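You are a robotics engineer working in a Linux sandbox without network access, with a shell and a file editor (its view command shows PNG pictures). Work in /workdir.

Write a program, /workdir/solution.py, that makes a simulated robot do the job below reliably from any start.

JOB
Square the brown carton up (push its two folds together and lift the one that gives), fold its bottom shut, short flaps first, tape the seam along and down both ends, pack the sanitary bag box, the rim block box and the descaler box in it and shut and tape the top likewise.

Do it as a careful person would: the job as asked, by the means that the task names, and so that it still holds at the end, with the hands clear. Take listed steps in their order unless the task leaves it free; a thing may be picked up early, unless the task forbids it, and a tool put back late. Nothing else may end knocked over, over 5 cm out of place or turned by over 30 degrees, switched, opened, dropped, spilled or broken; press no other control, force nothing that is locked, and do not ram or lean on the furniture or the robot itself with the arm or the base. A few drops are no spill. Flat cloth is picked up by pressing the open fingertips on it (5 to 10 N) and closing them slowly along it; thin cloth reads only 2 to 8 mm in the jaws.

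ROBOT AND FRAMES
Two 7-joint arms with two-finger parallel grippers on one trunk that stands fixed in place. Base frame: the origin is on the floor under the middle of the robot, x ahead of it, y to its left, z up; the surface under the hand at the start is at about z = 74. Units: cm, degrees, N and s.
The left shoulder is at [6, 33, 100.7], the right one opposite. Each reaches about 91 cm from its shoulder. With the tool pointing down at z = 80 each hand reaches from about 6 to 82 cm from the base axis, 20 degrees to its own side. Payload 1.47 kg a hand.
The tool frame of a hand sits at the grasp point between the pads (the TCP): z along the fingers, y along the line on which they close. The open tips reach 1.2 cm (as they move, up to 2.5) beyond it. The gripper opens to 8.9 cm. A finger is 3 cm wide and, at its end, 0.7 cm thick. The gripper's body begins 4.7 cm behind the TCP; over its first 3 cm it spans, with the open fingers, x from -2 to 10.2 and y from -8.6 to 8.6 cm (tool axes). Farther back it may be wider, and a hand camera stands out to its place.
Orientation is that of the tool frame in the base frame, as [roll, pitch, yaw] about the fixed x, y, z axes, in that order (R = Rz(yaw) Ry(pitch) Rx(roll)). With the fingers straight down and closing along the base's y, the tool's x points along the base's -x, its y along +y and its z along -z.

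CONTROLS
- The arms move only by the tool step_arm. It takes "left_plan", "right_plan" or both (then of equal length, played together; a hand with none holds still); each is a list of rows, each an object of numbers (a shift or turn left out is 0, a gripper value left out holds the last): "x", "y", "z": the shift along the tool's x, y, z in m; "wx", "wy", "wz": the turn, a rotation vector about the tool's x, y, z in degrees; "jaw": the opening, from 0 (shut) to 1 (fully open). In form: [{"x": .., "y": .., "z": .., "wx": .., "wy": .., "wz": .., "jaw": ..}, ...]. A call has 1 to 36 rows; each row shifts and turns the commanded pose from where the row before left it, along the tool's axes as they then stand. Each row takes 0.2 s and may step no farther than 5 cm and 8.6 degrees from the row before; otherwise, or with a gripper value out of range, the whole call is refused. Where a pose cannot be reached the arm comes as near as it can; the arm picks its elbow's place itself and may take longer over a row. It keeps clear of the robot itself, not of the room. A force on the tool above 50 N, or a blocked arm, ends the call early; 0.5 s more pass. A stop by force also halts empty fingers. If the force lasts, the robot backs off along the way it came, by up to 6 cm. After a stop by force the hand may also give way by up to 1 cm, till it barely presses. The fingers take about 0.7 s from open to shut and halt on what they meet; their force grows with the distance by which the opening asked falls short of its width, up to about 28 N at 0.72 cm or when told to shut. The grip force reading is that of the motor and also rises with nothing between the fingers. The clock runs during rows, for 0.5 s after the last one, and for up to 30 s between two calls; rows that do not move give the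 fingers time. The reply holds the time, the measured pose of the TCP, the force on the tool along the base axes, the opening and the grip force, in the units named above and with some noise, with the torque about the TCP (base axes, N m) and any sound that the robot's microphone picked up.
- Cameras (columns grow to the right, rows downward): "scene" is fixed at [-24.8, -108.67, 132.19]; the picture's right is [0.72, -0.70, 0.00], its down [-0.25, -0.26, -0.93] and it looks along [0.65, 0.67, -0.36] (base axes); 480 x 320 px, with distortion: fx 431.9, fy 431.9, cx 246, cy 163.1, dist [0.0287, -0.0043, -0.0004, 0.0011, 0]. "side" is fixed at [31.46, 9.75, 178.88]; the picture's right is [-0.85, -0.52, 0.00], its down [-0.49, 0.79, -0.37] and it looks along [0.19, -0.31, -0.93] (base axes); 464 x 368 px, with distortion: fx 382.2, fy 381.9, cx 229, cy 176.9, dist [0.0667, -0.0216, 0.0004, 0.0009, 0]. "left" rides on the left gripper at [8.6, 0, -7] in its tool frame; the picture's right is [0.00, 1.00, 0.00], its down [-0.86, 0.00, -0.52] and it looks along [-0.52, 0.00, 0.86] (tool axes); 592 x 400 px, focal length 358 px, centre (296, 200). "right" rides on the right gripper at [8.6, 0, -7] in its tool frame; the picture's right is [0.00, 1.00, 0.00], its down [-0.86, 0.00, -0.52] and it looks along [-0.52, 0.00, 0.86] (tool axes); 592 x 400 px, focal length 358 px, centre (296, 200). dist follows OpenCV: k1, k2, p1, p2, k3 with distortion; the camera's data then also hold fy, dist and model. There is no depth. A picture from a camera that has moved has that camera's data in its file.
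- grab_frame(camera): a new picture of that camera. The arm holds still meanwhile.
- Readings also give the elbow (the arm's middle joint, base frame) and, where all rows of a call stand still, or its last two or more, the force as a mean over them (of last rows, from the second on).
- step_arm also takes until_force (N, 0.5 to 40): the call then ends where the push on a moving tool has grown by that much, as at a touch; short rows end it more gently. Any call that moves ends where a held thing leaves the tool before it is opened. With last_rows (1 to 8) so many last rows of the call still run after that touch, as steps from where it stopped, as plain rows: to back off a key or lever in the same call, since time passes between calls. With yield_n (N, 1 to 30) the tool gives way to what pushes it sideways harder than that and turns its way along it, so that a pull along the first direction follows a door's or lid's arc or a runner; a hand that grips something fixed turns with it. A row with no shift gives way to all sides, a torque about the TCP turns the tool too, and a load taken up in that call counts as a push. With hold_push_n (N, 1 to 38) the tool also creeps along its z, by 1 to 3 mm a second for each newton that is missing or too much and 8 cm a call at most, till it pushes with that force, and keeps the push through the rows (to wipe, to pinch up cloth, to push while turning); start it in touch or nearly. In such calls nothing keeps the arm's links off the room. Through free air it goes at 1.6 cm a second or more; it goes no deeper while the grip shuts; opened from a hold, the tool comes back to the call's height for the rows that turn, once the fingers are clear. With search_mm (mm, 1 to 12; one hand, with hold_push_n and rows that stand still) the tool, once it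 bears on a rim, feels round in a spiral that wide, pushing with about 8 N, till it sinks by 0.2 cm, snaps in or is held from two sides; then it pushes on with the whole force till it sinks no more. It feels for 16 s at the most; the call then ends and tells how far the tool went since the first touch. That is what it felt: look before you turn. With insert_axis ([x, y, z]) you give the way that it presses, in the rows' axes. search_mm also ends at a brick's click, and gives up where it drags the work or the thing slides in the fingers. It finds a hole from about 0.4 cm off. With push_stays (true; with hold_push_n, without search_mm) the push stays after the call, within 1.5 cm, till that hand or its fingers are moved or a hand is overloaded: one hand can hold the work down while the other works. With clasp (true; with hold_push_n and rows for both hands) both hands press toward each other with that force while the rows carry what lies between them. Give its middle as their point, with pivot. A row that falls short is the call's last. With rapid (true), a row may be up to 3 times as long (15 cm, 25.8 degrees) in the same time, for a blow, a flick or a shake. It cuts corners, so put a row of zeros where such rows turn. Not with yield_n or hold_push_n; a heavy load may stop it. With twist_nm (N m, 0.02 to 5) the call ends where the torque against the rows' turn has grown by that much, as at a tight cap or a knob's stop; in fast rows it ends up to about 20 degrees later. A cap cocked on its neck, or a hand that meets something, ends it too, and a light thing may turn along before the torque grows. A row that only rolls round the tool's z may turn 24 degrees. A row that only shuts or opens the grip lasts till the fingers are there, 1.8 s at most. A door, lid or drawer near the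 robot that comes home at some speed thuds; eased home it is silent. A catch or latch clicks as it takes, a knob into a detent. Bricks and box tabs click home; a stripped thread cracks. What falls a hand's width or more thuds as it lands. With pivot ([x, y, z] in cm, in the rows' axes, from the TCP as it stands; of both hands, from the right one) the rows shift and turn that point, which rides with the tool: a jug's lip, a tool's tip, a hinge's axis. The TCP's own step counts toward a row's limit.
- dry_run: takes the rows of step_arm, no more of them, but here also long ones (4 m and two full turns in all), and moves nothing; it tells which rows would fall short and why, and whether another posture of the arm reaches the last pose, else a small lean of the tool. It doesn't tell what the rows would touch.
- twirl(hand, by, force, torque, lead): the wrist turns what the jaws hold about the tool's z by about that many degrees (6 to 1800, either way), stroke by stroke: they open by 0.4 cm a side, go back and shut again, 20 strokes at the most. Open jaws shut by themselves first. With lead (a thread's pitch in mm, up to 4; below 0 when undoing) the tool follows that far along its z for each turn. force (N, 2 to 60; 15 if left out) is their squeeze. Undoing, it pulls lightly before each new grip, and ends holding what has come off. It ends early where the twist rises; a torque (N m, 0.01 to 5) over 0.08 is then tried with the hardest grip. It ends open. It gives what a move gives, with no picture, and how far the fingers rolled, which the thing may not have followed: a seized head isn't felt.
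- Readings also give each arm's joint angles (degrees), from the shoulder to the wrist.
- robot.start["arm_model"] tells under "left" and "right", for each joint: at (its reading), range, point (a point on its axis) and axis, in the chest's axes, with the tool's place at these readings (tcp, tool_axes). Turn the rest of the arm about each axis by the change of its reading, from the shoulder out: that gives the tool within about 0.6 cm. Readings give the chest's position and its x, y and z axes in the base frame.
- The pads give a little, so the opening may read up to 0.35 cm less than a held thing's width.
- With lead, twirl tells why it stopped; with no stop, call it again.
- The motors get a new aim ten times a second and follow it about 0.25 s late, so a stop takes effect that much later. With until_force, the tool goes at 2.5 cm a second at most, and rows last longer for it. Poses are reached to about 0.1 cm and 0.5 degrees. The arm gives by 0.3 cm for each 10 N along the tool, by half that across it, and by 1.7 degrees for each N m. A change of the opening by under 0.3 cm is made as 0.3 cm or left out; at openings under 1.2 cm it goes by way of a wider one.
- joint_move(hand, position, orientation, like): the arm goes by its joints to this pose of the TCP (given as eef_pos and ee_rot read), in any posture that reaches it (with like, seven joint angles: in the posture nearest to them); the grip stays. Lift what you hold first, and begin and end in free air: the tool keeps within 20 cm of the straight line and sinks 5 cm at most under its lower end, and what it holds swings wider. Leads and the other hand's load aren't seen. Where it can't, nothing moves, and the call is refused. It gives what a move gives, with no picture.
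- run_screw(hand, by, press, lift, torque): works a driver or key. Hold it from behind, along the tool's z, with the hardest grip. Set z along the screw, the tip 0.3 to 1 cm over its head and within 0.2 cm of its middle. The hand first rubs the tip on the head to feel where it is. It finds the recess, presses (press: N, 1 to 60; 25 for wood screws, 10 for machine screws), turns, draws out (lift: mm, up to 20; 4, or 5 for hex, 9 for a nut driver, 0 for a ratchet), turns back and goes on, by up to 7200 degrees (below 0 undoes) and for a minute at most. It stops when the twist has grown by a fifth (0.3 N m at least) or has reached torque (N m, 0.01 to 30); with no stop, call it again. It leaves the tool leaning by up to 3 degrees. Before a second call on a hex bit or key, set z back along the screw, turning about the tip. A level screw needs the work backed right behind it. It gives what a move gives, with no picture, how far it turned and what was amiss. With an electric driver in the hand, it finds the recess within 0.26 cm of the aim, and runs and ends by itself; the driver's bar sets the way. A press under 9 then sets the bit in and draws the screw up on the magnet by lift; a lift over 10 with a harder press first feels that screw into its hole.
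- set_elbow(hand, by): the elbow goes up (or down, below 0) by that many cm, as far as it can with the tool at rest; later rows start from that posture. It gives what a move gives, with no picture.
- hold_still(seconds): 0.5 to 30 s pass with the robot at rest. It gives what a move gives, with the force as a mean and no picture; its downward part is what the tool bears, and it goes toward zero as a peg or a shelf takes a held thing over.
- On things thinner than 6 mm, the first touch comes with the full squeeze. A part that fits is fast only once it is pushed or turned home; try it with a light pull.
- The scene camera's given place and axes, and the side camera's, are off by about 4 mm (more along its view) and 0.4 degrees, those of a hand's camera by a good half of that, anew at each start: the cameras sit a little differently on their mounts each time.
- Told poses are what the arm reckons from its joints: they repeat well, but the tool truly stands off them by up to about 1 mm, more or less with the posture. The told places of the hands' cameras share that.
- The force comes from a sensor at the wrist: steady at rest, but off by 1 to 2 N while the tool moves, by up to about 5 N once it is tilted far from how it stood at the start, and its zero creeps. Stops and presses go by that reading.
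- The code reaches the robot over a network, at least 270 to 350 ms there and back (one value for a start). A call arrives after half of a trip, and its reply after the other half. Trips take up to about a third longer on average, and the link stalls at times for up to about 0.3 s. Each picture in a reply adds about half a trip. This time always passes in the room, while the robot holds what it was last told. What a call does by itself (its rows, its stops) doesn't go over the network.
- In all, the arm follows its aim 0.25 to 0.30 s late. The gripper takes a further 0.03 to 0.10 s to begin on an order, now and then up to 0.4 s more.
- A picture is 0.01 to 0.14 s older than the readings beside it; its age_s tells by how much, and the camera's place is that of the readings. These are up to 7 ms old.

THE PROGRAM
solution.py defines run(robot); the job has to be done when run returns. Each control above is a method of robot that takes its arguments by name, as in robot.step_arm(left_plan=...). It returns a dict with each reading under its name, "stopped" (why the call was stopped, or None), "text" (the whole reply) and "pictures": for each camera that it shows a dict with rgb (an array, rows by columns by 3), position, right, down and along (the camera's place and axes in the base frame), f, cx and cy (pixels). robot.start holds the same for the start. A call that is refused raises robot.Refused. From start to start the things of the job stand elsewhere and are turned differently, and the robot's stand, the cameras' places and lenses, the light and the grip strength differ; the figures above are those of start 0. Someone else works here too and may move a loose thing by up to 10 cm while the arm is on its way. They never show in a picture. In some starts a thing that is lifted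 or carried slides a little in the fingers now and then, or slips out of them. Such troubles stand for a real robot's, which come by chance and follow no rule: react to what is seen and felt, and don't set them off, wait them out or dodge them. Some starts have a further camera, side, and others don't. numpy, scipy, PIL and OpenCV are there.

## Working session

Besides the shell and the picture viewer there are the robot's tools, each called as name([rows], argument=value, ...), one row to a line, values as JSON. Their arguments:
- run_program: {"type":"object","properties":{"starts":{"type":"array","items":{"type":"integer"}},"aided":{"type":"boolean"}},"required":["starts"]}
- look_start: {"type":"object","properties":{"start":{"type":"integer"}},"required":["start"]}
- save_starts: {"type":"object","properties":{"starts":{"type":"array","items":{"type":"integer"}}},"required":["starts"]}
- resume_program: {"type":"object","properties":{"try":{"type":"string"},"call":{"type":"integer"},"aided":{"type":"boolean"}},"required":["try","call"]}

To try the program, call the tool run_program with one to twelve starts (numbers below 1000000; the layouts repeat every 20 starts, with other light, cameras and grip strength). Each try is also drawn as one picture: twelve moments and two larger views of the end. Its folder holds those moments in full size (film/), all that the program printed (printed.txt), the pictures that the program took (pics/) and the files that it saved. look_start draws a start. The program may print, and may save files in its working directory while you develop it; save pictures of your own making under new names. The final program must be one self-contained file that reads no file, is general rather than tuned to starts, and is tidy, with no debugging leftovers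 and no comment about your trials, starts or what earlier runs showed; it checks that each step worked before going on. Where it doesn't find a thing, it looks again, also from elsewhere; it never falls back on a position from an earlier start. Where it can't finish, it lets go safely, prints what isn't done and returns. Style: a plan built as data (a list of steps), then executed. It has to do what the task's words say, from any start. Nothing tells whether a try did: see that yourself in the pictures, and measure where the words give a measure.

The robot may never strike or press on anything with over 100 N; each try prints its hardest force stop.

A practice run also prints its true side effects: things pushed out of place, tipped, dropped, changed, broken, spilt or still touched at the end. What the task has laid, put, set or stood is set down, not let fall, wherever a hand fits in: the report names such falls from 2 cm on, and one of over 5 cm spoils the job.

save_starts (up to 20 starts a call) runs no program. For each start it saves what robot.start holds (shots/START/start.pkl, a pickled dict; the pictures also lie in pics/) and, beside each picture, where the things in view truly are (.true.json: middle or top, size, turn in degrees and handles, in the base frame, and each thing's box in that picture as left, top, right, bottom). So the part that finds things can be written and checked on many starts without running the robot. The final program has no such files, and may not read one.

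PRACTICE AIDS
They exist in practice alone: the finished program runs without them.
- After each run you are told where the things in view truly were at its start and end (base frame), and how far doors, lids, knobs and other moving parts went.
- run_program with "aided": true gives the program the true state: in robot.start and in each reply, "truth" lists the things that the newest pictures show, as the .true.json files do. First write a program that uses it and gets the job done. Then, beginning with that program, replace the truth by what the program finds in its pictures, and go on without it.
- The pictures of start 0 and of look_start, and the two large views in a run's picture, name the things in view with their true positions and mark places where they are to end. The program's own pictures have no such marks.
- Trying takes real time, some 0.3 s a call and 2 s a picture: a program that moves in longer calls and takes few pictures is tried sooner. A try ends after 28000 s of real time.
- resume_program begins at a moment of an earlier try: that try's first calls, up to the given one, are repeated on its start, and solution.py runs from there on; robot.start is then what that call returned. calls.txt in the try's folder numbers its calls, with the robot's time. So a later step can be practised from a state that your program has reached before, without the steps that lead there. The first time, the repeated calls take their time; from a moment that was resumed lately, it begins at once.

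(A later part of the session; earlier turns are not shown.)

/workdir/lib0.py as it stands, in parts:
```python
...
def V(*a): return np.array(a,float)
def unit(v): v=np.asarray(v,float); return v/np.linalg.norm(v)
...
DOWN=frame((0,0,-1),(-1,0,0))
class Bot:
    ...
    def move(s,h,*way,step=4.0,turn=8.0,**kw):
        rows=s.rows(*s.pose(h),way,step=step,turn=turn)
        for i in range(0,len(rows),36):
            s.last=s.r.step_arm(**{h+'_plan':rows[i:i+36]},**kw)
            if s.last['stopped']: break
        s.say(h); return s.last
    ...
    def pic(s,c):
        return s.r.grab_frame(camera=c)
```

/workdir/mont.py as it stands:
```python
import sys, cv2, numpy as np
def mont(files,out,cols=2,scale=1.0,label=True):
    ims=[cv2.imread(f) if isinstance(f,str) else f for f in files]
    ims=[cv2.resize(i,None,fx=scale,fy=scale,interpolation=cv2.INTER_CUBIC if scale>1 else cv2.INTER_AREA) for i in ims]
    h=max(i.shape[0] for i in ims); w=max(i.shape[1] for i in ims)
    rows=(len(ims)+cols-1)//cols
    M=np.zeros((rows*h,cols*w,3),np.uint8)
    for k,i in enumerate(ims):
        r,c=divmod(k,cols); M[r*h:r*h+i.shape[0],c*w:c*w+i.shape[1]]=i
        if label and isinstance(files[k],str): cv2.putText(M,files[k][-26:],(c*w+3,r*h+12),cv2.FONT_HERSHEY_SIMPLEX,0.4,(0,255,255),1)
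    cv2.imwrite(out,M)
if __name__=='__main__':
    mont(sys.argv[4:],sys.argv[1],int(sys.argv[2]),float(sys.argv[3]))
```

```bash
cd /workdir; ls -R runs/002_start0; cut -c1-400 runs/002_start0/printed.txt; cat runs/002_start0/calls.txt | cut -c1-200; python3 mont.py v/a.png 2 1.6 runs/002_start0/pics/*right.png
```

```text
runs/002_start0:
calls.txt
film
film.png
pics
printed.txt
solution.py

runs/002_start0/film:
00_0s.png
01_0s.png
02_7s.png
03_7s.png
04_7s.png
05_12s.png
06_12s.png
07_13s.png
08_13s.png
09_13s.png
10_13s.png
11_13s.png

runs/002_start0/pics:
000_left.json
000_left.png
000_right.json
000_right.png
000_scene.json
000_scene.png
000_side.json
000_side.png
002_right.json
002_right.png
005_right.json
005_right.png
007_right.json
007_right.png
010_right.json
010_right.png
011_scene.json
011_scene.png
[{'name': 'brown carton', 'centre': [48.3, -17.5, 74.2], 'size': [24.0, 10.1, 0.4], 'yaw': -81.0, 'tilt': 0, 'foot_top_z': [74.0, 74.3]}, {'name': 'sanitary bag box', 'centre': [64.4, 13.7, 75.4], 'size': [13.0, 5.5, 2.8], 'yaw': -170.0, 'tilt': 0, 'foot_top_z': [74.0, 76.8]}, {'name': 'brown carton inside', 'top': [43.9, -18.2, 82.8], 'size': [22.8, 15.8], 'yaw': -81.0}, {'name': 'rim block box',
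t=3.5 right p=[50.04, -54.88, 105.14] r=[180.0, 0.0, -179.9] F=[0.1, 0.0, -0.1] w=8.88 g=0.0 stop=None pics=[]
clock: 3.5
left_eef_pos: [38.06, 9.27, 106.11]
left_ee_rot: [-180.0, 0.0, -179.9]
left_contact_force: [-0.1, -0.2, -0.3]
left_ft_torque: [0.04, -0.01, 0.01]
left_gripper_width: 8.88
left_grasp_force: 0.1
left_joint angles: [38.2, -15.6, -1.5, 117.6, -0.4, 78.0, -143.1]
left_elbow: [3.91, 34.9, 130.3]
right_eef_pos: [50.04, -54.88, 105.14]
right_ee_rot: [180.0, 0.0, -179.9]
right_contact_force: [0.1, 0.0, -0.1]
right_ft_torque: [-0.01, 0.01, 0.0]
right_gripper_width: 8.88
right_grasp_force: 0.0
right_joint angles: [82.7, -47.4, -76.6, 96.9, -46.0, 95.0, -173.3]
right_elbow: [8.39, -54.19, 121.4]
right joints allow a turn about the tool's z of: [360.0, -10.0]
chest position: [-0.01, 0.02, 100.7]
chest axes: [[1.0, 0.0, 0.0], [0.0, 1.0, 0.0], [0.0, 0.0, 1.0]] dict_keys(['stopped', 'text', 'clock', 'left_eef_pos', 'left_ee_rot', 'left_contact_force', 'left_ft_torque', 'left_gripper_width', 'left_grasp_force', 'left_joint angles', 'left_elbow', 'right_eef_pos', 'right_ee_rot', 'right_contact_force', 'right_ft_torque', 'right_gripper_width', 'right_grasp_force', 'right_joint angles', 'right_e
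dict_keys(['stopped', 'text', 'taken', 'truth', 'pictures']) taken [{'name': 'brown carton', 'centre': [48.3, -17.5, 74.2], 'size': [24.0, 10.1, 0.4], 'yaw': -81.0, 'tilt': 0, 'foot_top_z': [74.0, 74.3]}, {'name': 'sanitary bag box', 'centre': [64.4, 13.7, 75.4], 'size': [13.0, 5.5, 2.8], 'yaw': -170.0, 'tilt': 0, 'foot_top_z': [74.0, 76.8]}, {'name': 'brown carton inside', 'top': [43.9, -18.2, 82
t=6.9 right p=[62.02, -35.29, 100.0] r=[179.9, 29.9, 179.7] F=[-0.3, 0.2, -0.2] w=8.88 g=0.1 stop=None pics=[]
t=9.6 right p=[66.05, -41.83, 96.99] r=[180.0, 30.0, 179.9] F=[-0.3, 0.1, -0.3] w=8.88 g=0.1 stop=None pics=[]
t=12.0 right p=[65.92, -25.1, 96.91] r=[-179.9, 29.9, -179.9] F=[-0.4, -0.5, -0.4] w=8.88 g=0.1 stop=None pics=[]
[{'name': 'brown carton', 'centre': [48.3, -17.5, 74.2], 'size': [24.0, 10.1, 0.4], 'yaw': -81.0, 'tilt': 0, 'foot_top_z': [74.0, 74.3]}, {'name': 'sanitary bag box', 'centre': [64.4, 13.7, 75.4], 'size': [13.0, 5.5, 2.8], 'yaw': -170.0, 'tilt': 0, 'foot_top_z': [74.0, 76.8]}, {'name': 'brown carton inside', 'top': [43.9, -18.2, 82.8], 'size': [22.8, 15.8], 'yaw': -81.0}, {'name': 'rim block box',
1 3.5 s step_arm
2 3.8 s grab_frame
3 6.9 s step_arm
4 7.2 s grab_frame
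5 9.6 s step_arm
6 9.9 s grab_frame
7 12.0 s step_arm
8 12.3 s grab_frame
9 12.7 s grab_frame
```

View /workdir/v/a.png

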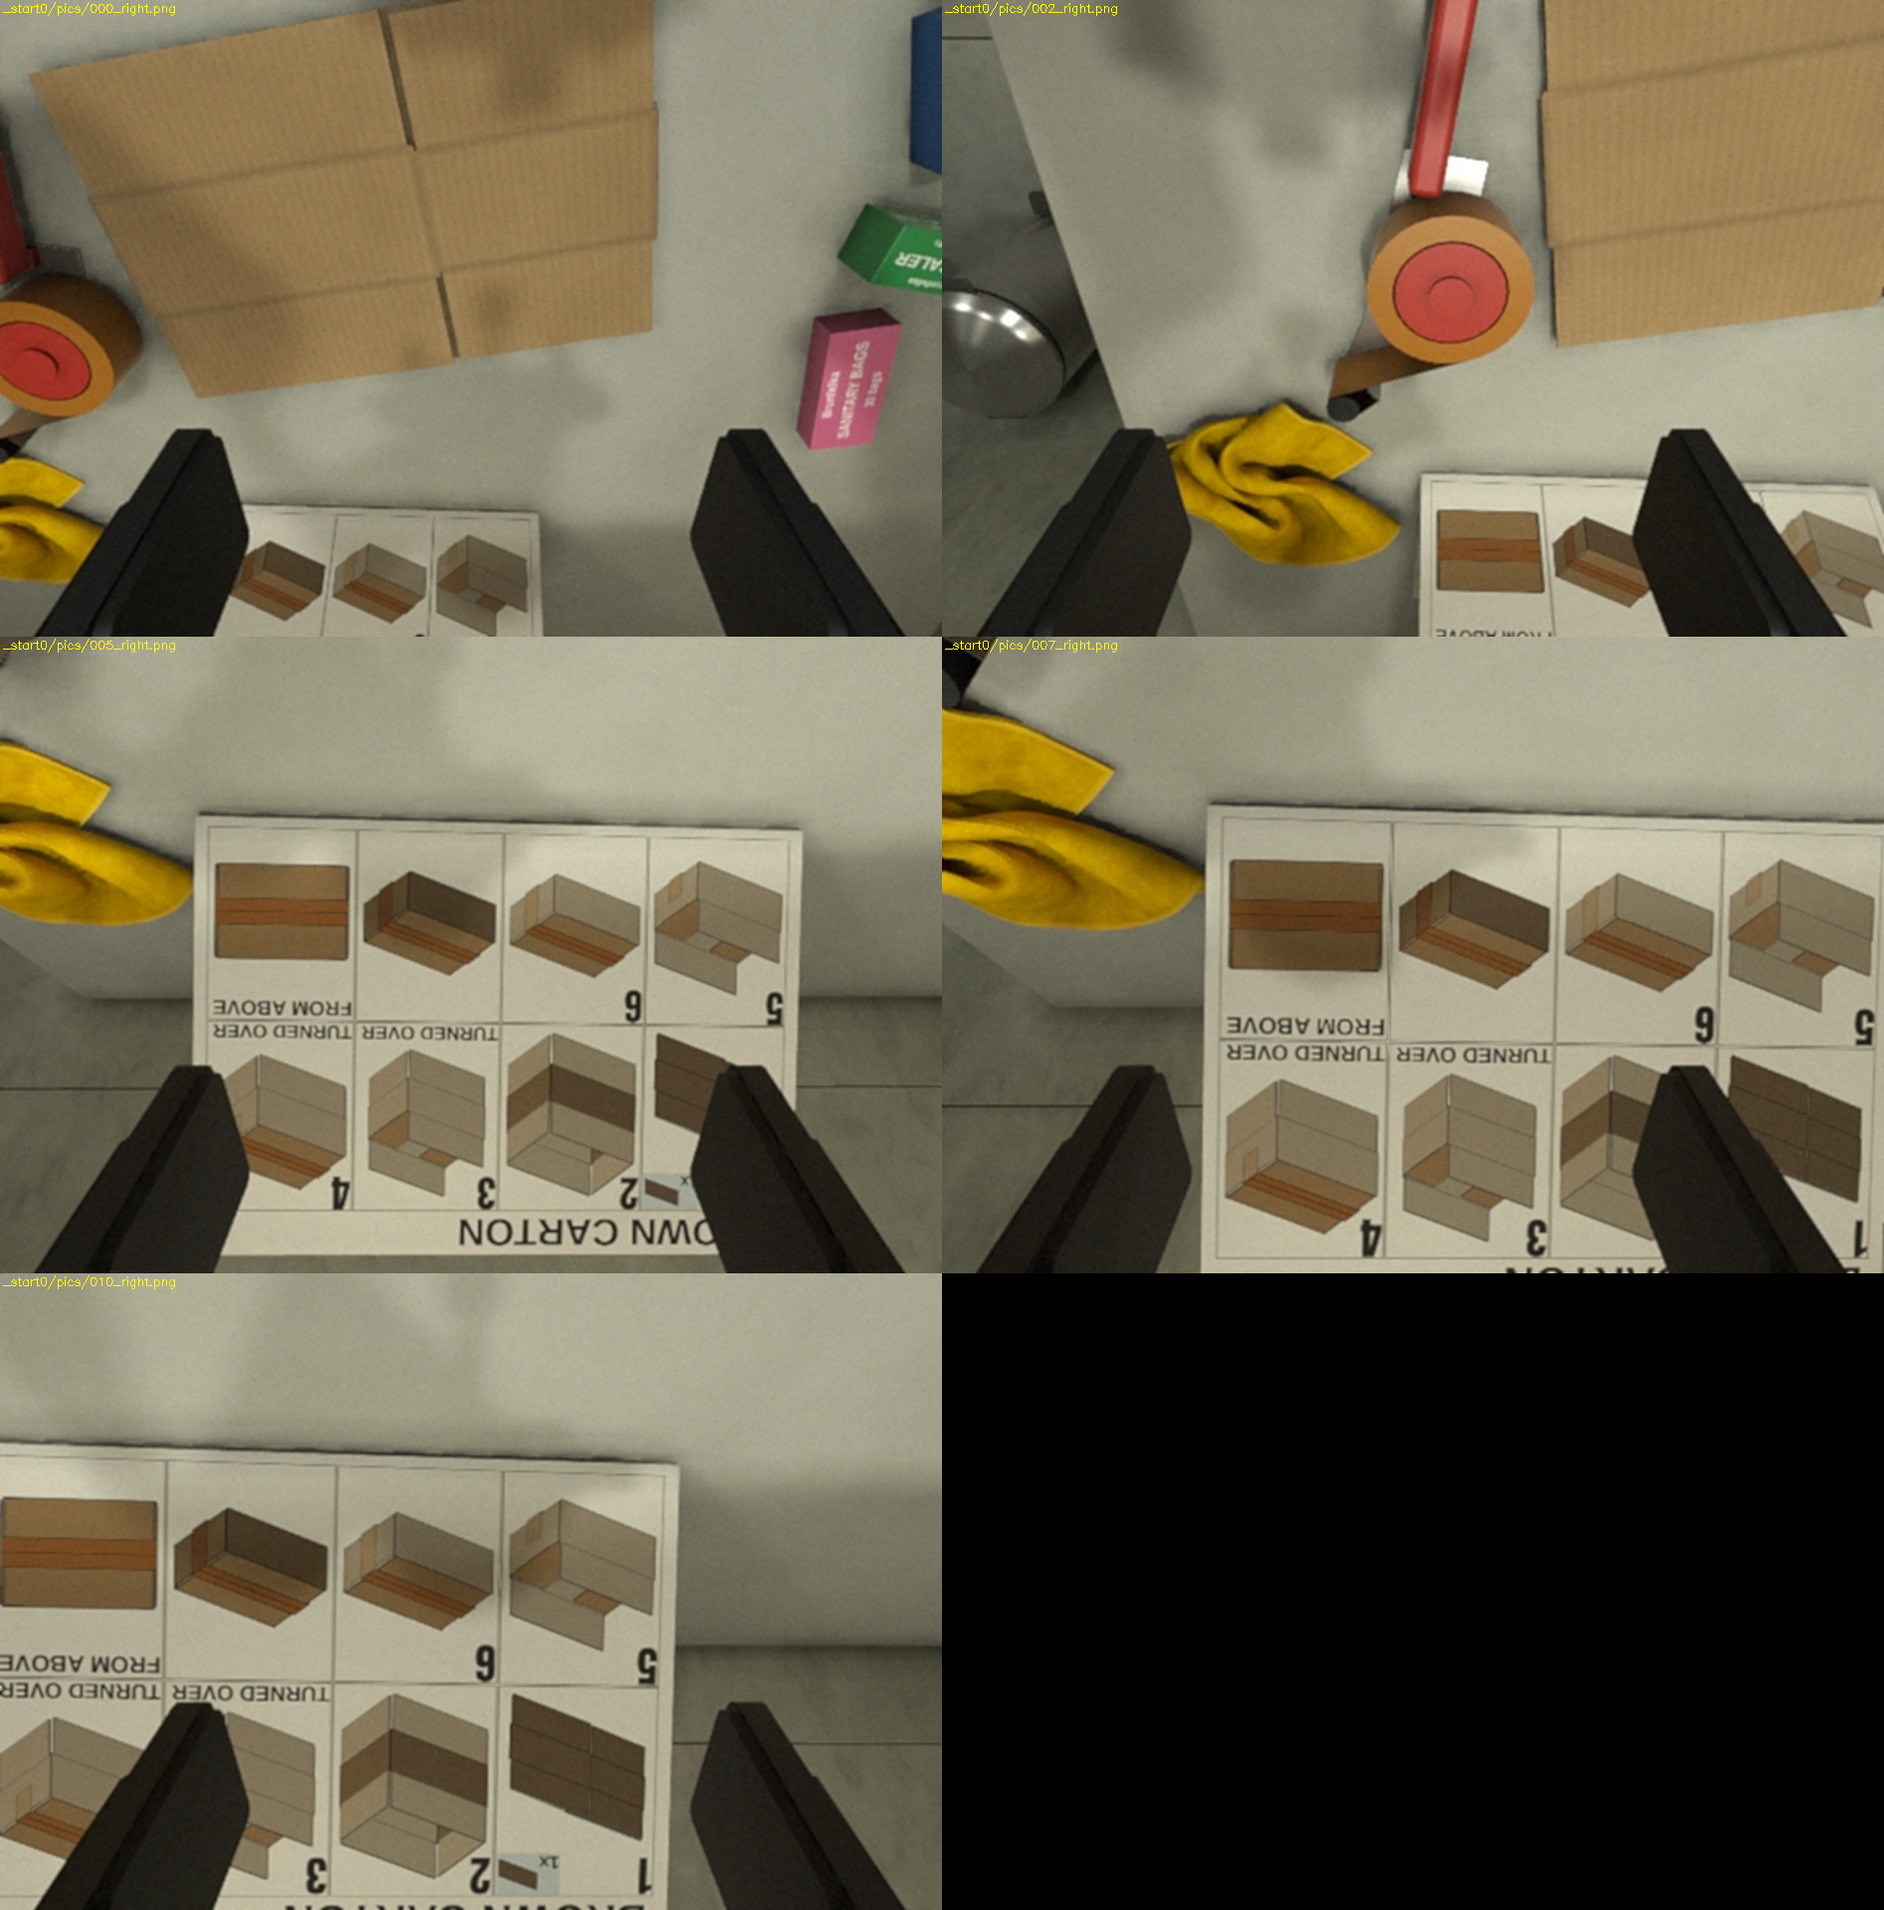

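```bash
cd /workdir; cat >> lib0.py <<'E'
    def look(s,h,target,d,dist,x=None):
        """camera looks along d at target"""
        d=unit(d); down=np.asarray(x if x is not None else (1,0,0),float); down=unit(down-d*(down@d)); right=np.cross(down,d)
        C=np.column_stack([right,down,d]); Ct=np.column_stack([V(0,1,0),V(-.8562,0,-.5166),V(-.5166,0,.8562)])
        R=C@Ct.T; p=np.asarray(target,float)-d*dist-R@V(8.6,0,-7)
        s.move(h,(p,R)); return s.pic(h)
E
cat > t.py <<'E'
def run(robot):
    b=Bot(robot)
    b.move('right',(V(50,-50,105),DOWN))
    b.look('right',(54,-53,77),(0,0,-1),36,x=(0,-1,0))
    b.look('right',(68,-58,77),(0,0,-1),20,x=(0,-1,0))
    b.look('right',(68,-58,77),(0,-0.7,-1),20,x=(0,-1,0))
    b.move('right',(V(55,-50,100),DOWN))
    b.look('right',(68,-58,77),(0,0,-1),22,x=(0,1,0))
    b.look('right',(68,-58,77),(0,0.7,-1),22,x=(0,1,0))
    b.look('right',(48,-54,77),(0,0.7,-1),24,x=(0,1,0))
E
cat lib0.py t.py > solution.py
cat > last.sh <<'E'
ls -d /workdir/runs/* | tail -${1:-1}
E
```

```text
(no output)
```

run_program(starts=[0])

```text
start 0: the program ran to its end; ended at 20 s after 14 calls; force stops 0; side effects: none; picture: runs/003_start0/film.png
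truly, at the start (base frame, cm): brown carton middle [48.3, -17.5, 74.2], turned -81.0 degrees; sanitary bag box middle [64.4, 13.7, 75.4], turned -170.0 degrees; brown carton inside top [43.9, -18.2, 82.8], turned -81.0 degrees; rim block box middle [39.8, 13.3, 76.0], turned -159.0 degrees; descaler box middle [51.5, 14.5, 76.3], turned -100.0 degrees; brown carton left bottom flap middle [38.8, -15.5, 74.9], turned to 0.0 degrees (shut 90.0, open 0.0); brown carton front bottom flap middle [39.0, -19.0, 74.2], turned to 0.0 degrees (shut 90.0, open 0.0); brown carton left wall middle [47.7, -14.0, 74.9], turned to 2.0 degrees (shut 90.0, open 0.0); brown carton left top flap middle [56.6, -12.6, 74.9], turned to 0.0 degrees (shut 90.0, open 0.0); brown carton back bottom flap middle [41.7, -35.8, 75.2], turned to 0.0 degrees (shut 90.0, open 0.0); brown carton back wall middle [51.0, -34.3, 75.2], turned to 178.0 degrees (shut 90.0, open 0.0); brown carton front top flap middle [57.5, -16.0, 74.2], turned to 0.0 degrees (shut 90.0, open 0.0); brown carton right bottom flap middle [42.7, -39.2, 74.5], turned to -0.0 degrees (shut 90.0, open 0.0); brown carton right wall middle [51.6, -37.7, 74.5], turned to 2.0 degrees (shut 90.0, open 0.0); brown carton back top flap middle [60.3, -32.7, 75.2], turned to 0.0 degrees (shut 90.0, open 0.0)
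truly, at the end (base frame, cm): brown carton middle [48.3, -17.5, 74.2], turned -81.0 degrees; sanitary bag box middle [64.4, 13.7, 75.4], turned -170.0 degrees; brown carton inside top [43.9, -18.2, 82.8], turned -81.0 degrees; rim block box middle [39.8, 13.3, 76.0], turned -159.0 degrees; descaler box middle [51.5, 14.5, 76.3], turned -100.0 degrees; red tape gun middle [55.7, -52.7, 76.9], turned -9.0 degrees; brown carton right wall middle [51.6, -37.7, 74.5], turned to 2.0 degrees (shut 90.0, open 0.0); brown carton right top flap middle [60.4, -36.3, 74.5], turned to -0.0 degrees (shut 90.0, open 0.0); brown carton back wall middle [51.0, -34.3, 75.2], turned to 178.0 degrees (shut 90.0, open 0.0); brown carton back top flap middle [60.3, -32.7, 75.2], turned to 0.0 degrees (shut 90.0, open 0.0); brown carton right bottom flap middle [42.7, -39.2, 74.5], turned to -0.0 degrees (shut 90.0, open 0.0); brown carton back bottom flap middle [41.7, -35.8, 75.2], turned to 0.0 degrees (shut 90.0, open 0.0); microfibre cloth middle [80.9, -68.2, 76.0], its own corners [[78.2, -58.3, 74.3], [78.9, -72.2, 74.2], [77.7, -77.6, 76.7], [90.1, -57.1, 74.2]], 31% lying open; brown carton left bottom flap middle [38.8, -15.5, 74.9], turned to 0.0 degrees (shut 90.0, open 0.0); carton leaflet middle [91.2, -33.3, 87.3], turned -92.0 degrees; brown carton left wall middle [47.7, -14.0, 74.9], turned to 2.0 degrees (shut 90.0, open 0.0)
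truly, parts that move: brown carton left bottom flap turns from 90 (shut) to 0 (open) degrees: 0 at the start, 0 to 0 on the way, 0 at the end; brown carton front bottom flap turns from 90 (shut) to 0 (open) degrees: 0 at the start, 0 to 0 on the way, 0 at the end; brown carton left wall turns from 90 (shut) to 0 (open) degrees: 2 at the start, 2 to 2 on the way, 2 at the end; brown carton left top flap turns from 90 (shut) to 0 (open) degrees: 0 at the start, 0 to 0 on the way, 0 at the end; brown carton back bottom flap turns from 90 (shut) to 0 (open) degrees: 0 at the start, 0 to 0 on the way, 0 at the end; brown carton back wall turns from 90 (shut) to 0 (open) degrees: 178 at the start, 178 to 178 on the way, 178 at the end; brown carton front top flap turns from 90 (shut) to 0 (open) degrees: 0 at the start, 0 to 0 on the way, 0 at the end; brown carton right bottom flap turns from 90 (shut) to 0 (open) degrees: -0 at the start, -0 to -0 on the way, -0 at the end
t=2.5 right p=[50.02, -50.01, 104.96] r=[179.9, 0.0, -179.9] F=[-0.1, 0.1, 0.0] w=8.88 g=0.1 stop=None pics=[]
t=5.9 right p=[53.95, -56.76, 102.57] r=[-180.0, -31.0, 89.7] F=[-0.4, 0.0, 0.1] w=8.88 g=0.0 stop=None pics=[]
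t=8.3 right p=[64.35, -60.32, 90.59] r=[-179.9, -31.3, 89.9] F=[-0.8, 0.7, -1.3] w=8.88 g=0.0 stop=None pics=[]
t=10.7 right p=[67.97, -55.66, 87.19] r=[179.9, 4.2, 90.1] F=[-0.4, -0.2, -0.1] w=8.88 g=0.1 stop=None pics=[]
t=14.5 right p=[55.03, -49.96, 99.87] r=[179.8, 0.1, 180.0] F=[0.0, -0.2, -0.1] w=8.88 g=0.0 stop=None pics=[]
t=16.0 right p=[57.73, -50.91, 97.48] r=[-175.8, -5.9, -161.2] F=[-0.1, -0.1, 0.1] w=8.88 g=0.0 stop=None pics=[]
t=17.5 right p=[57.74, -50.92, 97.46] r=[-175.6, -6.1, -161.3] F=[-0.1, 0.1, 0.3] w=8.88 g=0.0 stop=None pics=[]
t=19.1 right p=[57.74, -50.92, 97.46] r=[-175.6, -6.1, -161.3] F=[-0.3, 0.0, 0.3] w=8.88 g=0.0 stop=None pics=[]
```

```bash
cd /workdir; D=$(sh last.sh); python3 mont.py v/a.png 2 1.3 $(ls $D/pics/*right.png | sed -n 2,5p)
```

```text
(no output)
```

View /workdir/v/a.png

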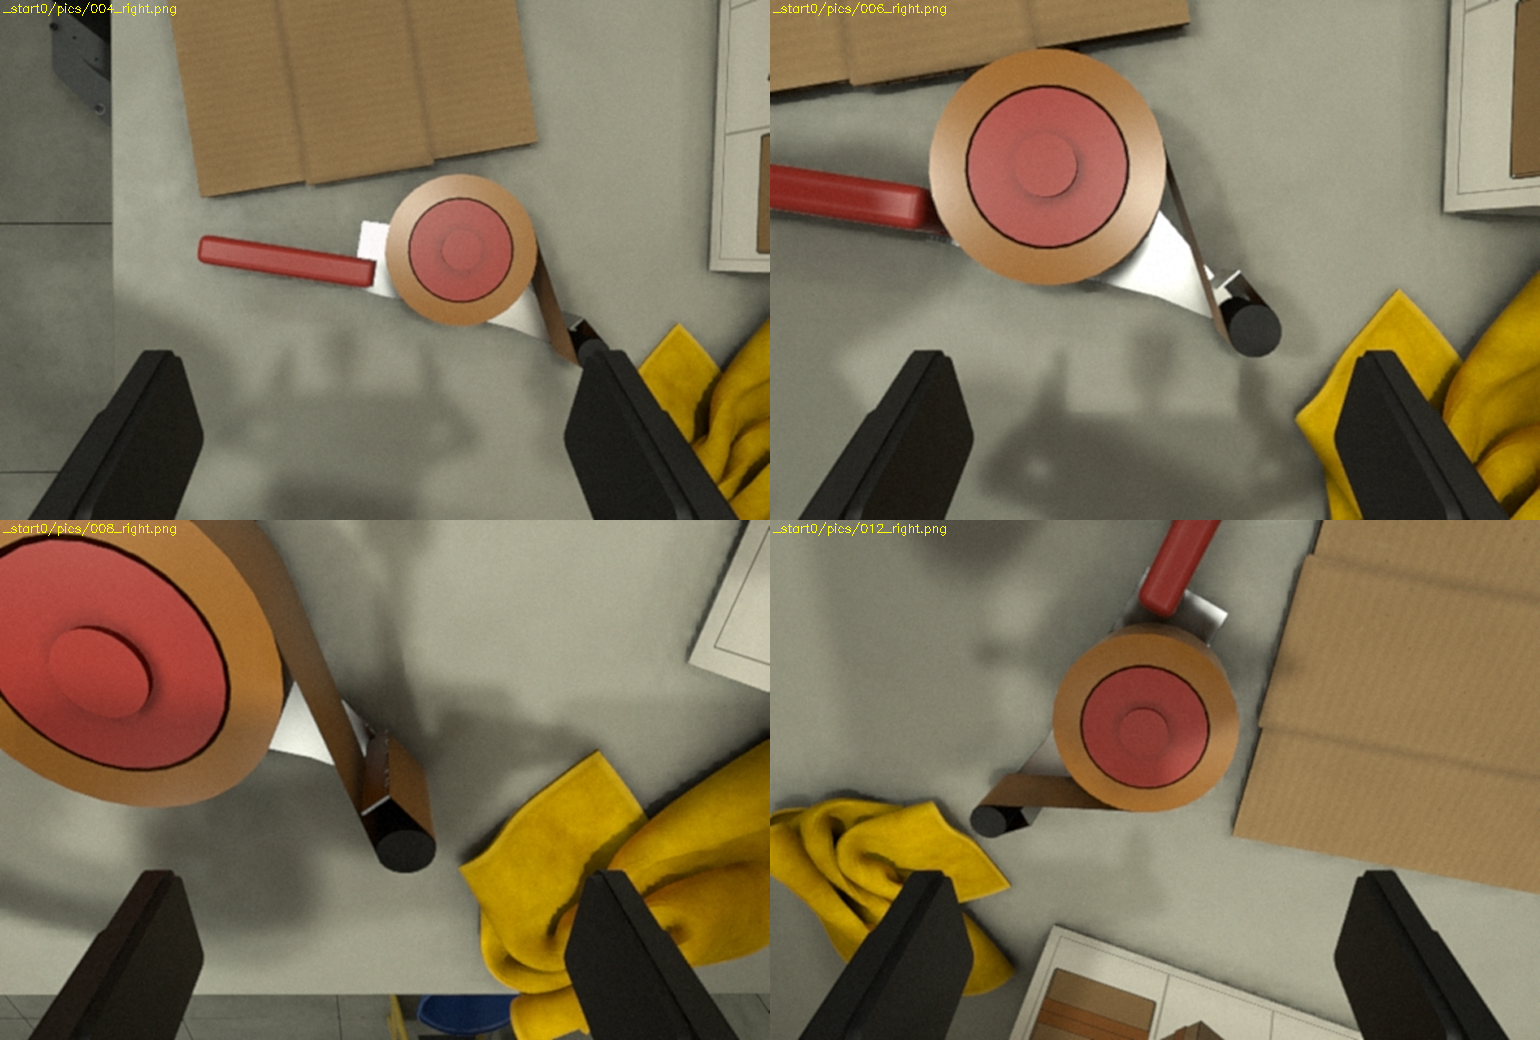

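```bash
cd /workdir; cat > lib0.py <<'E'
import numpy as np, cv2, time, json, pickle
from scipy.spatial.transform import Rotation as Rot
np.set_printoptions(precision=2, suppress=True, linewidth=160)
def V(*a): return np.array(a,float)
def unit(v): v=np.asarray(v,float); return v/np.linalg.norm(v)
def frame(z,x):
    z=unit(z); x=np.asarray(x,float); x=unit(x-z*(x@z)); return np.column_stack([x,np.cross(z,x),z])
def rot(axis,deg): return Rot.from_rotvec(unit(axis)*np.radians(deg)).as_matrix()
def cs(d): return np.cos(np.radians(d)),np.sin(np.radians(d))
UP=V(0,0,1)
DOWN=frame((0,0,-1),(-1,0,0))
class Bot:
    def __init__(s,robot):
        s.r=robot; s.last=robot.start; s.T={}; s.note(robot.start); s.quiet=False
        if 'left_eef_pos' not in s.last: s.last=robot.hold_still(seconds=0.5)
    def note(s,r):
        for t in r.get('truth') or []: s.T[t['name'].replace('brown carton ','')]=t
    def pose(s,h):
        return V(*s.last[h+'_eef_pos']), Rot.from_euler('xyz',s.last[h+'_ee_rot'],degrees=True).as_matrix()
    def plan(s,ways,step,turn):
        cur={h:s.pose(h) for h in ways}; out={h:[] for h in ways}
        n=max(len(w) for w in ways.values())
        for i in range(n):
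            tg={h:(w[min(i,len(w)-1)]) for h,w in ways.items()}
            rv={h:Rot.from_matrix(cur[h][1].T@tg[h][1]).as_rotvec() for h in ways}
            k=max(1,*[int(np.ceil(max(np.linalg.norm(tg[h][0]-cur[h][0])/step,np.degrees(np.linalg.norm(rv[h]))/turn)-1e-6)) for h in ways])
            for h in ways:
                p,R=cur[h]; d=(tg[h][0]-p)/k; dR=Rot.from_rotvec(rv[h]/k).as_matrix(); wv=np.degrees(rv[h]/k)
                for _ in range(k):
                    t=R.T@d/100
                    row=dict(x=t[0],y=t[1],z=t[2],wx=wv[0],wy=wv[1],wz=wv[2])
                    if len(tg[h])>2 and tg[h][2] is not None: row['jaw']=tg[h][2]
                    out[h].append({a:float(b) for a,b in row.items()}); R=R@dR
                cur[h]=tg[h][:2]
        return out
    def go(s,left=None,right=None,step=4.0,turn=8.0,tag='',**kw):
        ways={h:([w] if isinstance(w,tuple) else w) for h,w in (('left',left),('right',right)) if w is not None}
        out=s.plan(ways,step,turn); n=len(next(iter(out.values())))
        for i in range(0,n,36):
            s.last=s.r.step_arm(**{h+'_plan':o[i:i+36] for h,o in out.items()},**kw); s.note(s.last)
            if s.last['stopped']: break
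        for h in ways:
            p,R=s.pose(h); q,Q=ways[h][-1][:2]
            s.say(h,tag+' err=%.2f/%.1f'%(np.linalg.norm(p-q),np.degrees(Rot.from_matrix(R.T@Q).magnitude())))
        return s.last
    def move(s,h,*way,**kw): return s.go(**{h:list(way)},**kw)
    def jaw(s,**j):
        s.last=s.r.step_arm(**{h+'_plan':[{'jaw':float(v)}] for h,v in j.items()}); s.note(s.last)
        for h in j: s.say(h,'jaw')
    def jm(s,h,p,R,like=None):
        kw={} if like is None else {'like':[float(x) for x in like]}
        s.last=s.r.joint_move(hand=h,position=[float(x) for x in p],orientation=[float(x) for x in Rot.from_matrix(R).as_euler('xyz',degrees=True)],**kw); s.note(s.last); s.say(h,'jm')
    def wait(s,t=0.5):
        s.last=s.r.hold_still(seconds=t); s.note(s.last)
    def say(s,h,tag=''):
        if s.quiet: return
        L=s.last
        print(f"t={L['clock']} {h[0].upper()} {tag} p={L[h+'_eef_pos']} F={L[h+'_contact_force']} w={L[h+'_gripper_width']} q={[int(x) for x in L[h+'_joint angles']]}"+(f" STOP={L['stopped']}" if L['stopped'] else ''))
    def pic(s,c):
        r=s.r.grab_frame(camera=c); s.note(r); return r['pictures'][c]
    def state(s,tag=''):
        T=s.T; c=T['brown carton']
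        print('   #',tag,c['centre'],c['yaw'],c['tilt'],'wall',[T[k]['now'] for k in ('left wall','right wall') if k in T],' '.join(e[0]+':'+','.join(str(int(T[f'{w} {e} flap']['now'])) if f'{w} {e} flap' in T else '?' for w in ('left','right','front','back')) for e in ('bottom','top')))
    def look(s,h,target,d,dist,x=None):
        d=unit(d); down=np.asarray(x if x is not None else (1,0,0),float); down=unit(down-d*(down@d)); right=np.cross(down,d)
        C=np.column_stack([right,down,d]); Ct=np.column_stack([V(0,1,0),V(-.8562,0,-.5166),V(-.5166,0,.8562)])
        R=C@Ct.T; p=np.asarray(target,float)-d*dist-R@V(8.6,0,-7)
        s.move(h,(p,R)); return s.pic(h)
E
cat > t.py <<'E'
def run(robot):
    b=Bot(robot)
    c=V(*b.T['brown carton']['centre']); c[2]=74; e=V(*cs(b.T['brown carton']['yaw']),0); a=np.cross(UP,e)
    b.go(left=(V(48,0,82),DOWN,1))
    for j in (1,0.5,0):
        b.jaw(left=j)
        b.go(left=(V(48,0,72),DOWN),until_force=3,step=0.5)
        print(b.last['text'][:200])
        b.wait(); b.say('left')
        b.last=robot.step_arm(left_plan=[{'z':0.003}]); b.say('left','z+.3')
        b.last=robot.step_arm(left_plan=[{'z':0.0}]*3); b.say('left','zero')
        b.last=robot.step_arm(left_plan=[{'z':-0.003}]); b.say('left','z-.3')
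        b.go(left=(V(48,0,79),DOWN))
    b.state()
E
cat lib0.py t.py > solution.py
```

```text
(no output)
```

run_program(starts=[0], aided=true)

```text
start 0: the program ran to its end; ended at 33 s after 22 calls; force stops 0; side effects: none; picture: runs/004_start0/film.png
truly, at the start (base frame, cm): brown carton middle [48.3, -17.5, 74.2], turned -81.0 degrees; sanitary bag box middle [64.4, 13.7, 75.4], turned -170.0 degrees; brown carton inside top [43.9, -18.2, 82.8], turned -81.0 degrees; rim block box middle [39.8, 13.3, 76.0], turned -159.0 degrees; descaler box middle [51.5, 14.5, 76.3], turned -100.0 degrees; brown carton left bottom flap middle [38.8, -15.5, 74.9], turned to 0.0 degrees (shut 90.0, open 0.0); brown carton front bottom flap middle [39.0, -19.0, 74.2], turned to 0.0 degrees (shut 90.0, open 0.0); brown carton left wall middle [47.7, -14.0, 74.9], turned to 2.0 degrees (shut 90.0, open 0.0); brown carton left top flap middle [56.6, -12.6, 74.9], turned to 0.0 degrees (shut 90.0, open 0.0); brown carton back bottom flap middle [41.7, -35.8, 75.2], turned to 0.0 degrees (shut 90.0, open 0.0); brown carton back wall middle [51.0, -34.3, 75.2], turned to 178.0 degrees (shut 90.0, open 0.0); brown carton front top flap middle [57.5, -16.0, 74.2], turned to 0.0 degrees (shut 90.0, open 0.0); brown carton right bottom flap middle [42.7, -39.2, 74.5], turned to -0.0 degrees (shut 90.0, open 0.0); brown carton right wall middle [51.6, -37.7, 74.5], turned to 2.0 degrees (shut 90.0, open 0.0); brown carton back top flap middle [60.3, -32.7, 75.2], turned to 0.0 degrees (shut 90.0, open 0.0)
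truly, at the end (base frame, cm): brown carton middle [48.3, -17.5, 74.2], turned -81.0 degrees; sanitary bag box middle [64.4, 13.7, 75.4], turned -170.0 degrees; brown carton inside top [43.9, -18.2, 82.8], turned -81.0 degrees; rim block box middle [39.8, 13.3, 76.0], turned -159.0 degrees; descaler box middle [51.5, 14.5, 76.3], turned -100.0 degrees; brown carton left wall middle [47.8, -14.1, 74.9], turned to 2.0 degrees (shut 90.0, open 0.0); brown carton left top flap middle [56.6, -12.7, 74.9], turned to 0.0 degrees (shut 90.0, open 0.0); brown carton left bottom flap middle [38.9, -15.5, 74.9], turned to 0.0 degrees (shut 90.0, open 0.0); brown carton front top flap middle [57.6, -16.1, 74.2], turned to 0.0 degrees (shut 90.0, open 0.0); brown carton front bottom flap middle [39.0, -19.0, 74.2], turned to 0.0 degrees (shut 90.0, open 0.0); brown carton back wall middle [51.0, -34.3, 75.2], turned to 178.0 degrees (shut 90.0, open 0.0); brown carton back top flap middle [60.3, -32.8, 75.2], turned to 0.0 degrees (shut 90.0, open 0.0); brown carton back bottom flap middle [41.7, -35.8, 75.2], turned to 0.0 degrees (shut 90.0, open 0.0); brown carton right wall middle [51.5, -37.8, 74.5], turned to 2.0 degrees (shut 90.0, open 0.0); brown carton right bottom flap middle [42.7, -39.2, 74.5], turned to -0.0 degrees (shut 90.0, open 0.0)
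truly, parts that move: brown carton left bottom flap turns from 90 (shut) to 0 (open) degrees: 0 at the start, 0 to 0 on the way, 0 at the end; brown carton front bottom flap turns from 90 (shut) to 0 (open) degrees: 0 at the start, 0 to 0 on the way, 0 at the end; brown carton left wall turns from 90 (shut) to 0 (open) degrees: 2 at the start, 2 to 2 on the way, 2 at the end; brown carton left top flap turns from 90 (shut) to 0 (open) degrees: 0 at the start, 0 to 0 on the way, 0 at the end; brown carton back bottom flap turns from 90 (shut) to 0 (open) degrees: 0 at the start, 0 to 0 on the way, 0 at the end; brown carton back wall turns from 90 (shut) to 0 (open) degrees: 178 at the start, 178 to 178 on the way, 178 at the end; brown carton front top flap turns from 90 (shut) to 0 (open) degrees: 0 at the start, 0 to 0 on the way, 0 at the end; brown carton right bottom flap turns from 90 (shut) to 0 (open) degrees: -0 at the start, -0 to -0 on the way, -0 at the end
3.4] w=8.91 q=[38, 30, 0, 113, 0, 35, -142]
t=11.0 L zero p=[48.06, -0.13, 75.7] F=[-0.9, 0.4, 3.5] w=8.91 q=[38, 30, 0, 113, 0, 35, -142]
t=12.1 L z-.3 p=[47.94, -0.1, 75.79] F=[0.0, -0.1, -0.2] w=8.88 q=[38, 30, 0, 113, 0, 36, -141]
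t=13.1 L  err=0.09/0.1 p=[48.0, 0.05, 78.93] F=[0.0, 0.3, 0.1] w=8.88 q=[37, 26, 0, 113, 0, 40, -141]
t=14.6 L jaw p=[48.06, 0.08, 79.01] F=[0.0, 0.2, -0.1] w=4.4 q=[37, 26, 0, 113, 0, 40, -141]
t=17.0 L  err=4.36/0.1 p=[48.05, -0.01, 76.36] F=[0.0, 0.0, -0.1] w=4.4 q=[37, 29, 0, 113, 0, 37, -141] STOP=stopped in row 8 (left hand): the force on the tool changed by as much as was asked; the commanded pose now lies on the row's line, as far along as the tool got
clock: 17.0
left_eef_pos: [48.05, -0.01, 76.36]
left_ee_rot: [180.0, 0.0, -179.9]
left_contact_force: [0.0, 0.0, -0.1]
left_ft_torque: [0.02, 0.01, 0.02]
left_gripper_width: 4.4
left_grasp_force: 0.0

t=18.3 L  p=[48.05, -0.03, 76.36] F=[0.1, 0.1, -0.2] w=4.4 q=[37, 29, 0, 113, 0, 37, -141]
t=19.4 L z+.3 p=[48.05, -0.04, 76.35] F=[-2.3, 1.6, 5.5] w=4.43 q=[37, 29, 0, 113, 0, 37, -141]
t=20.9 L zero p=[48.05, -0.04, 76.35] F=[-2.0, 1.6, 5.3] w=4.43 q=[37, 29, 0, 113, 0, 37, -141]
t=21.9 L z-.3 p=[48.05, -0.05, 76.36] F=[0.0, 0.0, -0.1] w=4.4 q=[37, 29, 0, 113, 0, 37, -141]
t=23.0 L  err=0.13/0.4 p=[47.94, 0.09, 78.93] F=[-0.1, -0.1, -0.2] w=4.4 q=[36, 26, 1, 113, 0, 40, -141]
t=24.4 L jaw p=[47.96, 0.04, 78.96] F=[-0.1, -0.2, -0.3] w=0.0 q=[37, 26, 1, 113, 0, 40, -141]
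t=26.7 L  err=4.41/0.4 p=[47.96, 0.02, 76.41] F=[0.0, -0.5, 0.4] w=0.0 q=[36, 29, 1, 113, -1, 37, -141] STOP=stopped in row 7 (left hand): the force on the tool changed by as much as was asked; the commanded pose now lies on the row's line, as far along as the tool got
clock: 26.7
left_eef_pos: [47.96, 0.02, 76.41]
left_ee_rot: [-180.0, 0.0, 179.6]
left_contact_force: [0.0, -0.5, 0.4]
left_ft_torque: [0.07, -0.03, 0.02]
left_gripper_width: 0.0
left_grasp_force: 22.2
t=28.0 L  p=[47.96, 0.02, 76.41] F=[-0.2, -0.3, 0.0] w=0.0 q=[36, 29, 1, 113, -1, 37, -141]
t=29.1 L z+.3 p=[47.97, 0.01, 76.41] F=[-2.5, 1.4, 5.5] w=0.0 q=[36, 29, 1, 113, -1, 37, -141]
t=30.6 L zero p=[47.97, 0.01, 76.41] F=[-2.2, 1.5, 6.0] w=0.0 q=[36, 29, 1, 113, -1, 37, -141]
t=31.6 L z-.3 p=[47.97, 0.01, 76.41] F=[0.0, -0.3, 0.3] w=0.0 q=[36, 29, 1, 113, -1, 37, -141]
t=32.9 L  err=0.06/0.1 p=[48.0, 0.05, 79.03] F=[0.0, -0.3, 0.1] w=0.0 q=[36, 26, 1, 113, -1, 40, -140]
   #  [48.3, -17.5, 74.2] -81.0 0 wall [2.0, 2.0] b:0,0,0,0 t:0,?,0,0
```

```bash
cd /workdir; D=$(sh last.sh); cat $D/printed.txt | cut -c1-220
```

```text
t=2.1 L  err=0.10/0.2 p=[48.0, -0.09, 82.05] F=[0.0, -0.3, -0.1] w=8.88 q=[37, 23, 0, 112, 0, 44, -141]
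t=3.3 L jaw p=[47.93, -0.05, 82.02] F=[-0.2, 0.0, -0.1] w=8.88 q=[37, 22, 0, 112, 0, 44, -141]
t=7.1 L  err=3.76/0.1 p=[47.96, -0.03, 75.76] F=[-0.1, 0.3, -0.3] w=8.88 q=[38, 30, 0, 113, 0, 36, -141] STOP=stopped in row 15 (left hand): the force on the tool changed by as much as was asked; the commanded pose now l
clock: 7.1
left_eef_pos: [47.96, -0.03, 75.76]
left_ee_rot: [-179.9, 0.0, -179.9]
left_contact_force: [-0.1, 0.3, -0.3]
left_ft_torque: [0.01, 0.01, 0.03]
left_gripper_width: 8.88
left_grasp_force: 0.
t=8.4 L  p=[47.98, -0.04, 75.78] F=[-0.3, 0.3, -0.1] w=8.88 q=[38, 30, 0, 113, 0, 36, -141]
t=9.5 L z+.3 p=[48.06, -0.14, 75.7] F=[-1.0, 0.4, 3.4] w=8.91 q=[38, 30, 0, 113, 0, 35, -142]
t=11.0 L zero p=[48.06, -0.13, 75.7] F=[-0.9, 0.4, 3.5] w=8.91 q=[38, 30, 0, 113, 0, 35, -142]
t=12.1 L z-.3 p=[47.94, -0.1, 75.79] F=[0.0, -0.1, -0.2] w=8.88 q=[38, 30, 0, 113, 0, 36, -141]
t=13.1 L  err=0.09/0.1 p=[48.0, 0.05, 78.93] F=[0.0, 0.3, 0.1] w=8.88 q=[37, 26, 0, 113, 0, 40, -141]
t=14.6 L jaw p=[48.06, 0.08, 79.01] F=[0.0, 0.2, -0.1] w=4.4 q=[37, 26, 0, 113, 0, 40, -141]
t=17.0 L  err=4.36/0.1 p=[48.05, -0.01, 76.36] F=[0.0, 0.0, -0.1] w=4.4 q=[37, 29, 0, 113, 0, 37, -141] STOP=stopped in row 8 (left hand): the force on the tool changed by as much as was asked; the commanded pose now lie
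clock: 17.0
left_eef_pos: [48.05, -0.01, 76.36]
left_ee_rot: [180.0, 0.0, -179.9]
left_contact_force: [0.0, 0.0, -0.1]
left_ft_torque: [0.02, 0.01, 0.02]
left_gripper_width: 4.4
left_grasp_force: 0.0

t=18.3 L  p=[48.05, -0.03, 76.36] F=[0.1, 0.1, -0.2] w=4.4 q=[37, 29, 0, 113, 0, 37, -141]
t=19.4 L z+.3 p=[48.05, -0.04, 76.35] F=[-2.3, 1.6, 5.5] w=4.43 q=[37, 29, 0, 113, 0, 37, -141]
t=20.9 L zero p=[48.05, -0.04, 76.35] F=[-2.0, 1.6, 5.3] w=4.43 q=[37, 29, 0, 113, 0, 37, -141]
t=21.9 L z-.3 p=[48.05, -0.05, 76.36] F=[0.0, 0.0, -0.1] w=4.4 q=[37, 29, 0, 113, 0, 37, -141]
t=23.0 L  err=0.13/0.4 p=[47.94, 0.09, 78.93] F=[-0.1, -0.1, -0.2] w=4.4 q=[36, 26, 1, 113, 0, 40, -141]
t=24.4 L jaw p=[47.96, 0.04, 78.96] F=[-0.1, -0.2, -0.3] w=0.0 q=[37, 26, 1, 113, 0, 40, -141]
t=26.7 L  err=4.41/0.4 p=[47.96, 0.02, 76.41] F=[0.0, -0.5, 0.4] w=0.0 q=[36, 29, 1, 113, -1, 37, -141] STOP=stopped in row 7 (left hand): the force on the tool changed by as much as was asked; the commanded pose now lie
clock: 26.7
left_eef_pos: [47.96, 0.02, 76.41]
left_ee_rot: [-180.0, 0.0, 179.6]
left_contact_force: [0.0, -0.5, 0.4]
left_ft_torque: [0.07, -0.03, 0.02]
left_gripper_width: 0.0
left_grasp_force: 22.2
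t=28.0 L  p=[47.96, 0.02, 76.41] F=[-0.2, -0.3, 0.0] w=0.0 q=[36, 29, 1, 113, -1, 37, -141]
t=29.1 L z+.3 p=[47.97, 0.01, 76.41] F=[-2.5, 1.4, 5.5] w=0.0 q=[36, 29, 1, 113, -1, 37, -141]
t=30.6 L zero p=[47.97, 0.01, 76.41] F=[-2.2, 1.5, 6.0] w=0.0 q=[36, 29, 1, 113, -1, 37, -141]
t=31.6 L z-.3 p=[47.97, 0.01, 76.41] F=[0.0, -0.3, 0.3] w=0.0 q=[36, 29, 1, 113, -1, 37, -141]
t=32.9 L  err=0.06/0.1 p=[48.0, 0.05, 79.03] F=[0.0, -0.3, 0.1] w=0.0 q=[36, 26, 1, 113, -1, 40, -140]
   #  [48.3, -17.5, 74.2] -81.0 0 wall [2.0, 2.0] b:0,0,0,0 t:0,?,0,0
```

```bash
cd /workdir; python3 - <<'E'
s=open('lib0.py').read()
s=s.replace("class Bot:","""class Arm:
    def __init__(s,m,chest=V(0,0,100.7)):
        s.q0=V(*m['at']); s.lo,s.hi=np.array(m['range'],float).T; s.pt=np.array(m['point'])+chest; s.ax=np.array([unit(a) for a in m['axis']])
        s.tcp=V(*m['tcp'])+chest; s.R0=np.array(m['tool_axes']).T
    def fk(s,q):
        R=np.eye(3); t=np.zeros(3); P=[];A=[]
        for i in range(7):
            P.append(R@s.pt[i]+t); A.append(R@s.ax[i])
            Ri=cv2.Rodrigues(s.ax[i]*np.radians(q[i]-s.q0[i]))[0]; t=t+R@(s.pt[i]-Ri@s.pt[i]); R=R@Ri
        return R@s.tcp+t,R@s.R0,np.array(P),np.array(A)
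    def ik(s,p,R,q,it=60,pref=None):
        q=np.array(q,float)
        for k in range(it):
            c,C,P,A=s.fk(q); e=np.r_[p-c,20*cv2.Rodrigues(R@C.T)[0].ravel()]
            if np.linalg.norm(e)<0.02 and (pref is None or k>25): break
            J=np.vstack([np.cross(A,c-P).T,20*A.T]); Ji=J.T@np.linalg.inv(J@J.T+0.5*np.eye(6)); dq=np.degrees(Ji@e)
            if pref is not None and k<25: dq+=0.3*(np.eye(7)-Ji@J)@(pref-q)
            q=np.clip(q+dq*min(1,15/np.abs(dq).max()),s.lo,s.hi)
        return q,np.linalg.norm(e)
class Bot:""")
s=s.replace("        if 'left_eef_pos' not in s.last: s.last=robot.hold_still(seconds=0.5)\n","""        if 'left_eef_pos' not in s.last: s.last=robot.hold_still(seconds=0.5)
        s.cmd={h:s.pose(h) for h in ('left','right')}
        s.arm={h:Arm(m) for h,m in MODEL.items()}
    def sync(s,h): s.cmd[h]=s.pose(h)
    def q(s,h): return V(*s.last[h+'_joint angles'])
    def F(s,h): return V(*s.last[h+'_contact_force'])
    def reach(s,h,p,R,j7=None):
        best=None; A=s.arm[h]
        for seed in ([s.q(h)]+[V(40,10,0,110,0,60,k) for k in (-120,0,120)]):
            q,e=A.ik(p,R,seed,pref=V(*seed[:2],0,*seed[3:]))
            c=e*100+np.abs(q-s.q(h))[:6].sum()*0.3+np.maximum(0,20-np.minimum(q-A.lo,A.hi-q)).sum()*5+(abs(q[6]-j7) if j7 is not None else 0)
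            if best is None or c<best[0]: best=(c,q)
        s.jm(h,p,R,best[1])
""")
s=s.replace("cur={h:s.pose(h) for h in ways}","cur={h:s.cmd[h] for h in ways}")
s=s.replace("            p,R=s.pose(h); q,Q=ways[h][-1][:2]\n","""            p,R=s.pose(h); q,Q=ways[h][-1][:2]
            s.cmd[h]=(p,R) if s.last['stopped'] or 'hold_push_n' in kw or 'yield_n' in kw or np.linalg.norm(p-q)>0.3+0.08*np.linalg.norm(s.F(h)) else (q,Q)
""")
s=s.replace("s.note(s.last); s.say(h,'jm')","s.note(s.last); s.sync(h); s.say(h,'jm')")
s=s.replace("""(f" STOP={L['stopped']}" if""","""(f" STOP={L['stopped'][:70]}" if""")
import pickle
m=pickle.load(open('shots/0/start.pkl','rb'))['arm_model']
s=s.replace("UP=V(0,0,1)","UP=V(0,0,1)\nMODEL="+repr(m))
open('lib0.py','w').write(s)
E
cat > t.py <<'E'
def run(robot):
    b=Bot(robot)
    c=V(*b.T['brown carton']['centre']); c[2]=74; e=V(*cs(b.T['brown carton']['yaw']),0); a=np.cross(UP,e)
    RL=frame(-UP,-e); RR=frame(-UP,e)
    lf=c-12.35*e; rf=c+29.3*e
    b.go(left=(V(40,15,100),DOWN,0.5),right=(V(45,-35,100),DOWN,0.5))
    b.reach('left',lf-2.5*e+20*UP,RL); b.reach('right',rf-a*2+2*e+20*UP,RR)
    b.go(left=(lf-2.2*e+2.55*UP,RL),right=(rf-2*a+1.9*e+2.6*UP,RR))
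    b.pic('left'); b.pic('right'); b.pic('scene')
    for k in range(8):
        b.go(left=(b.cmd['left'][0]+0.3*e,RL),right=(b.cmd['right'][0]-0.1*e,RR)); b.state()
    b.pic('left'); b.pic('right'); b.pic('scene')
E
cat lib0.py t.py > solution.py
```

```text
(no output)
```

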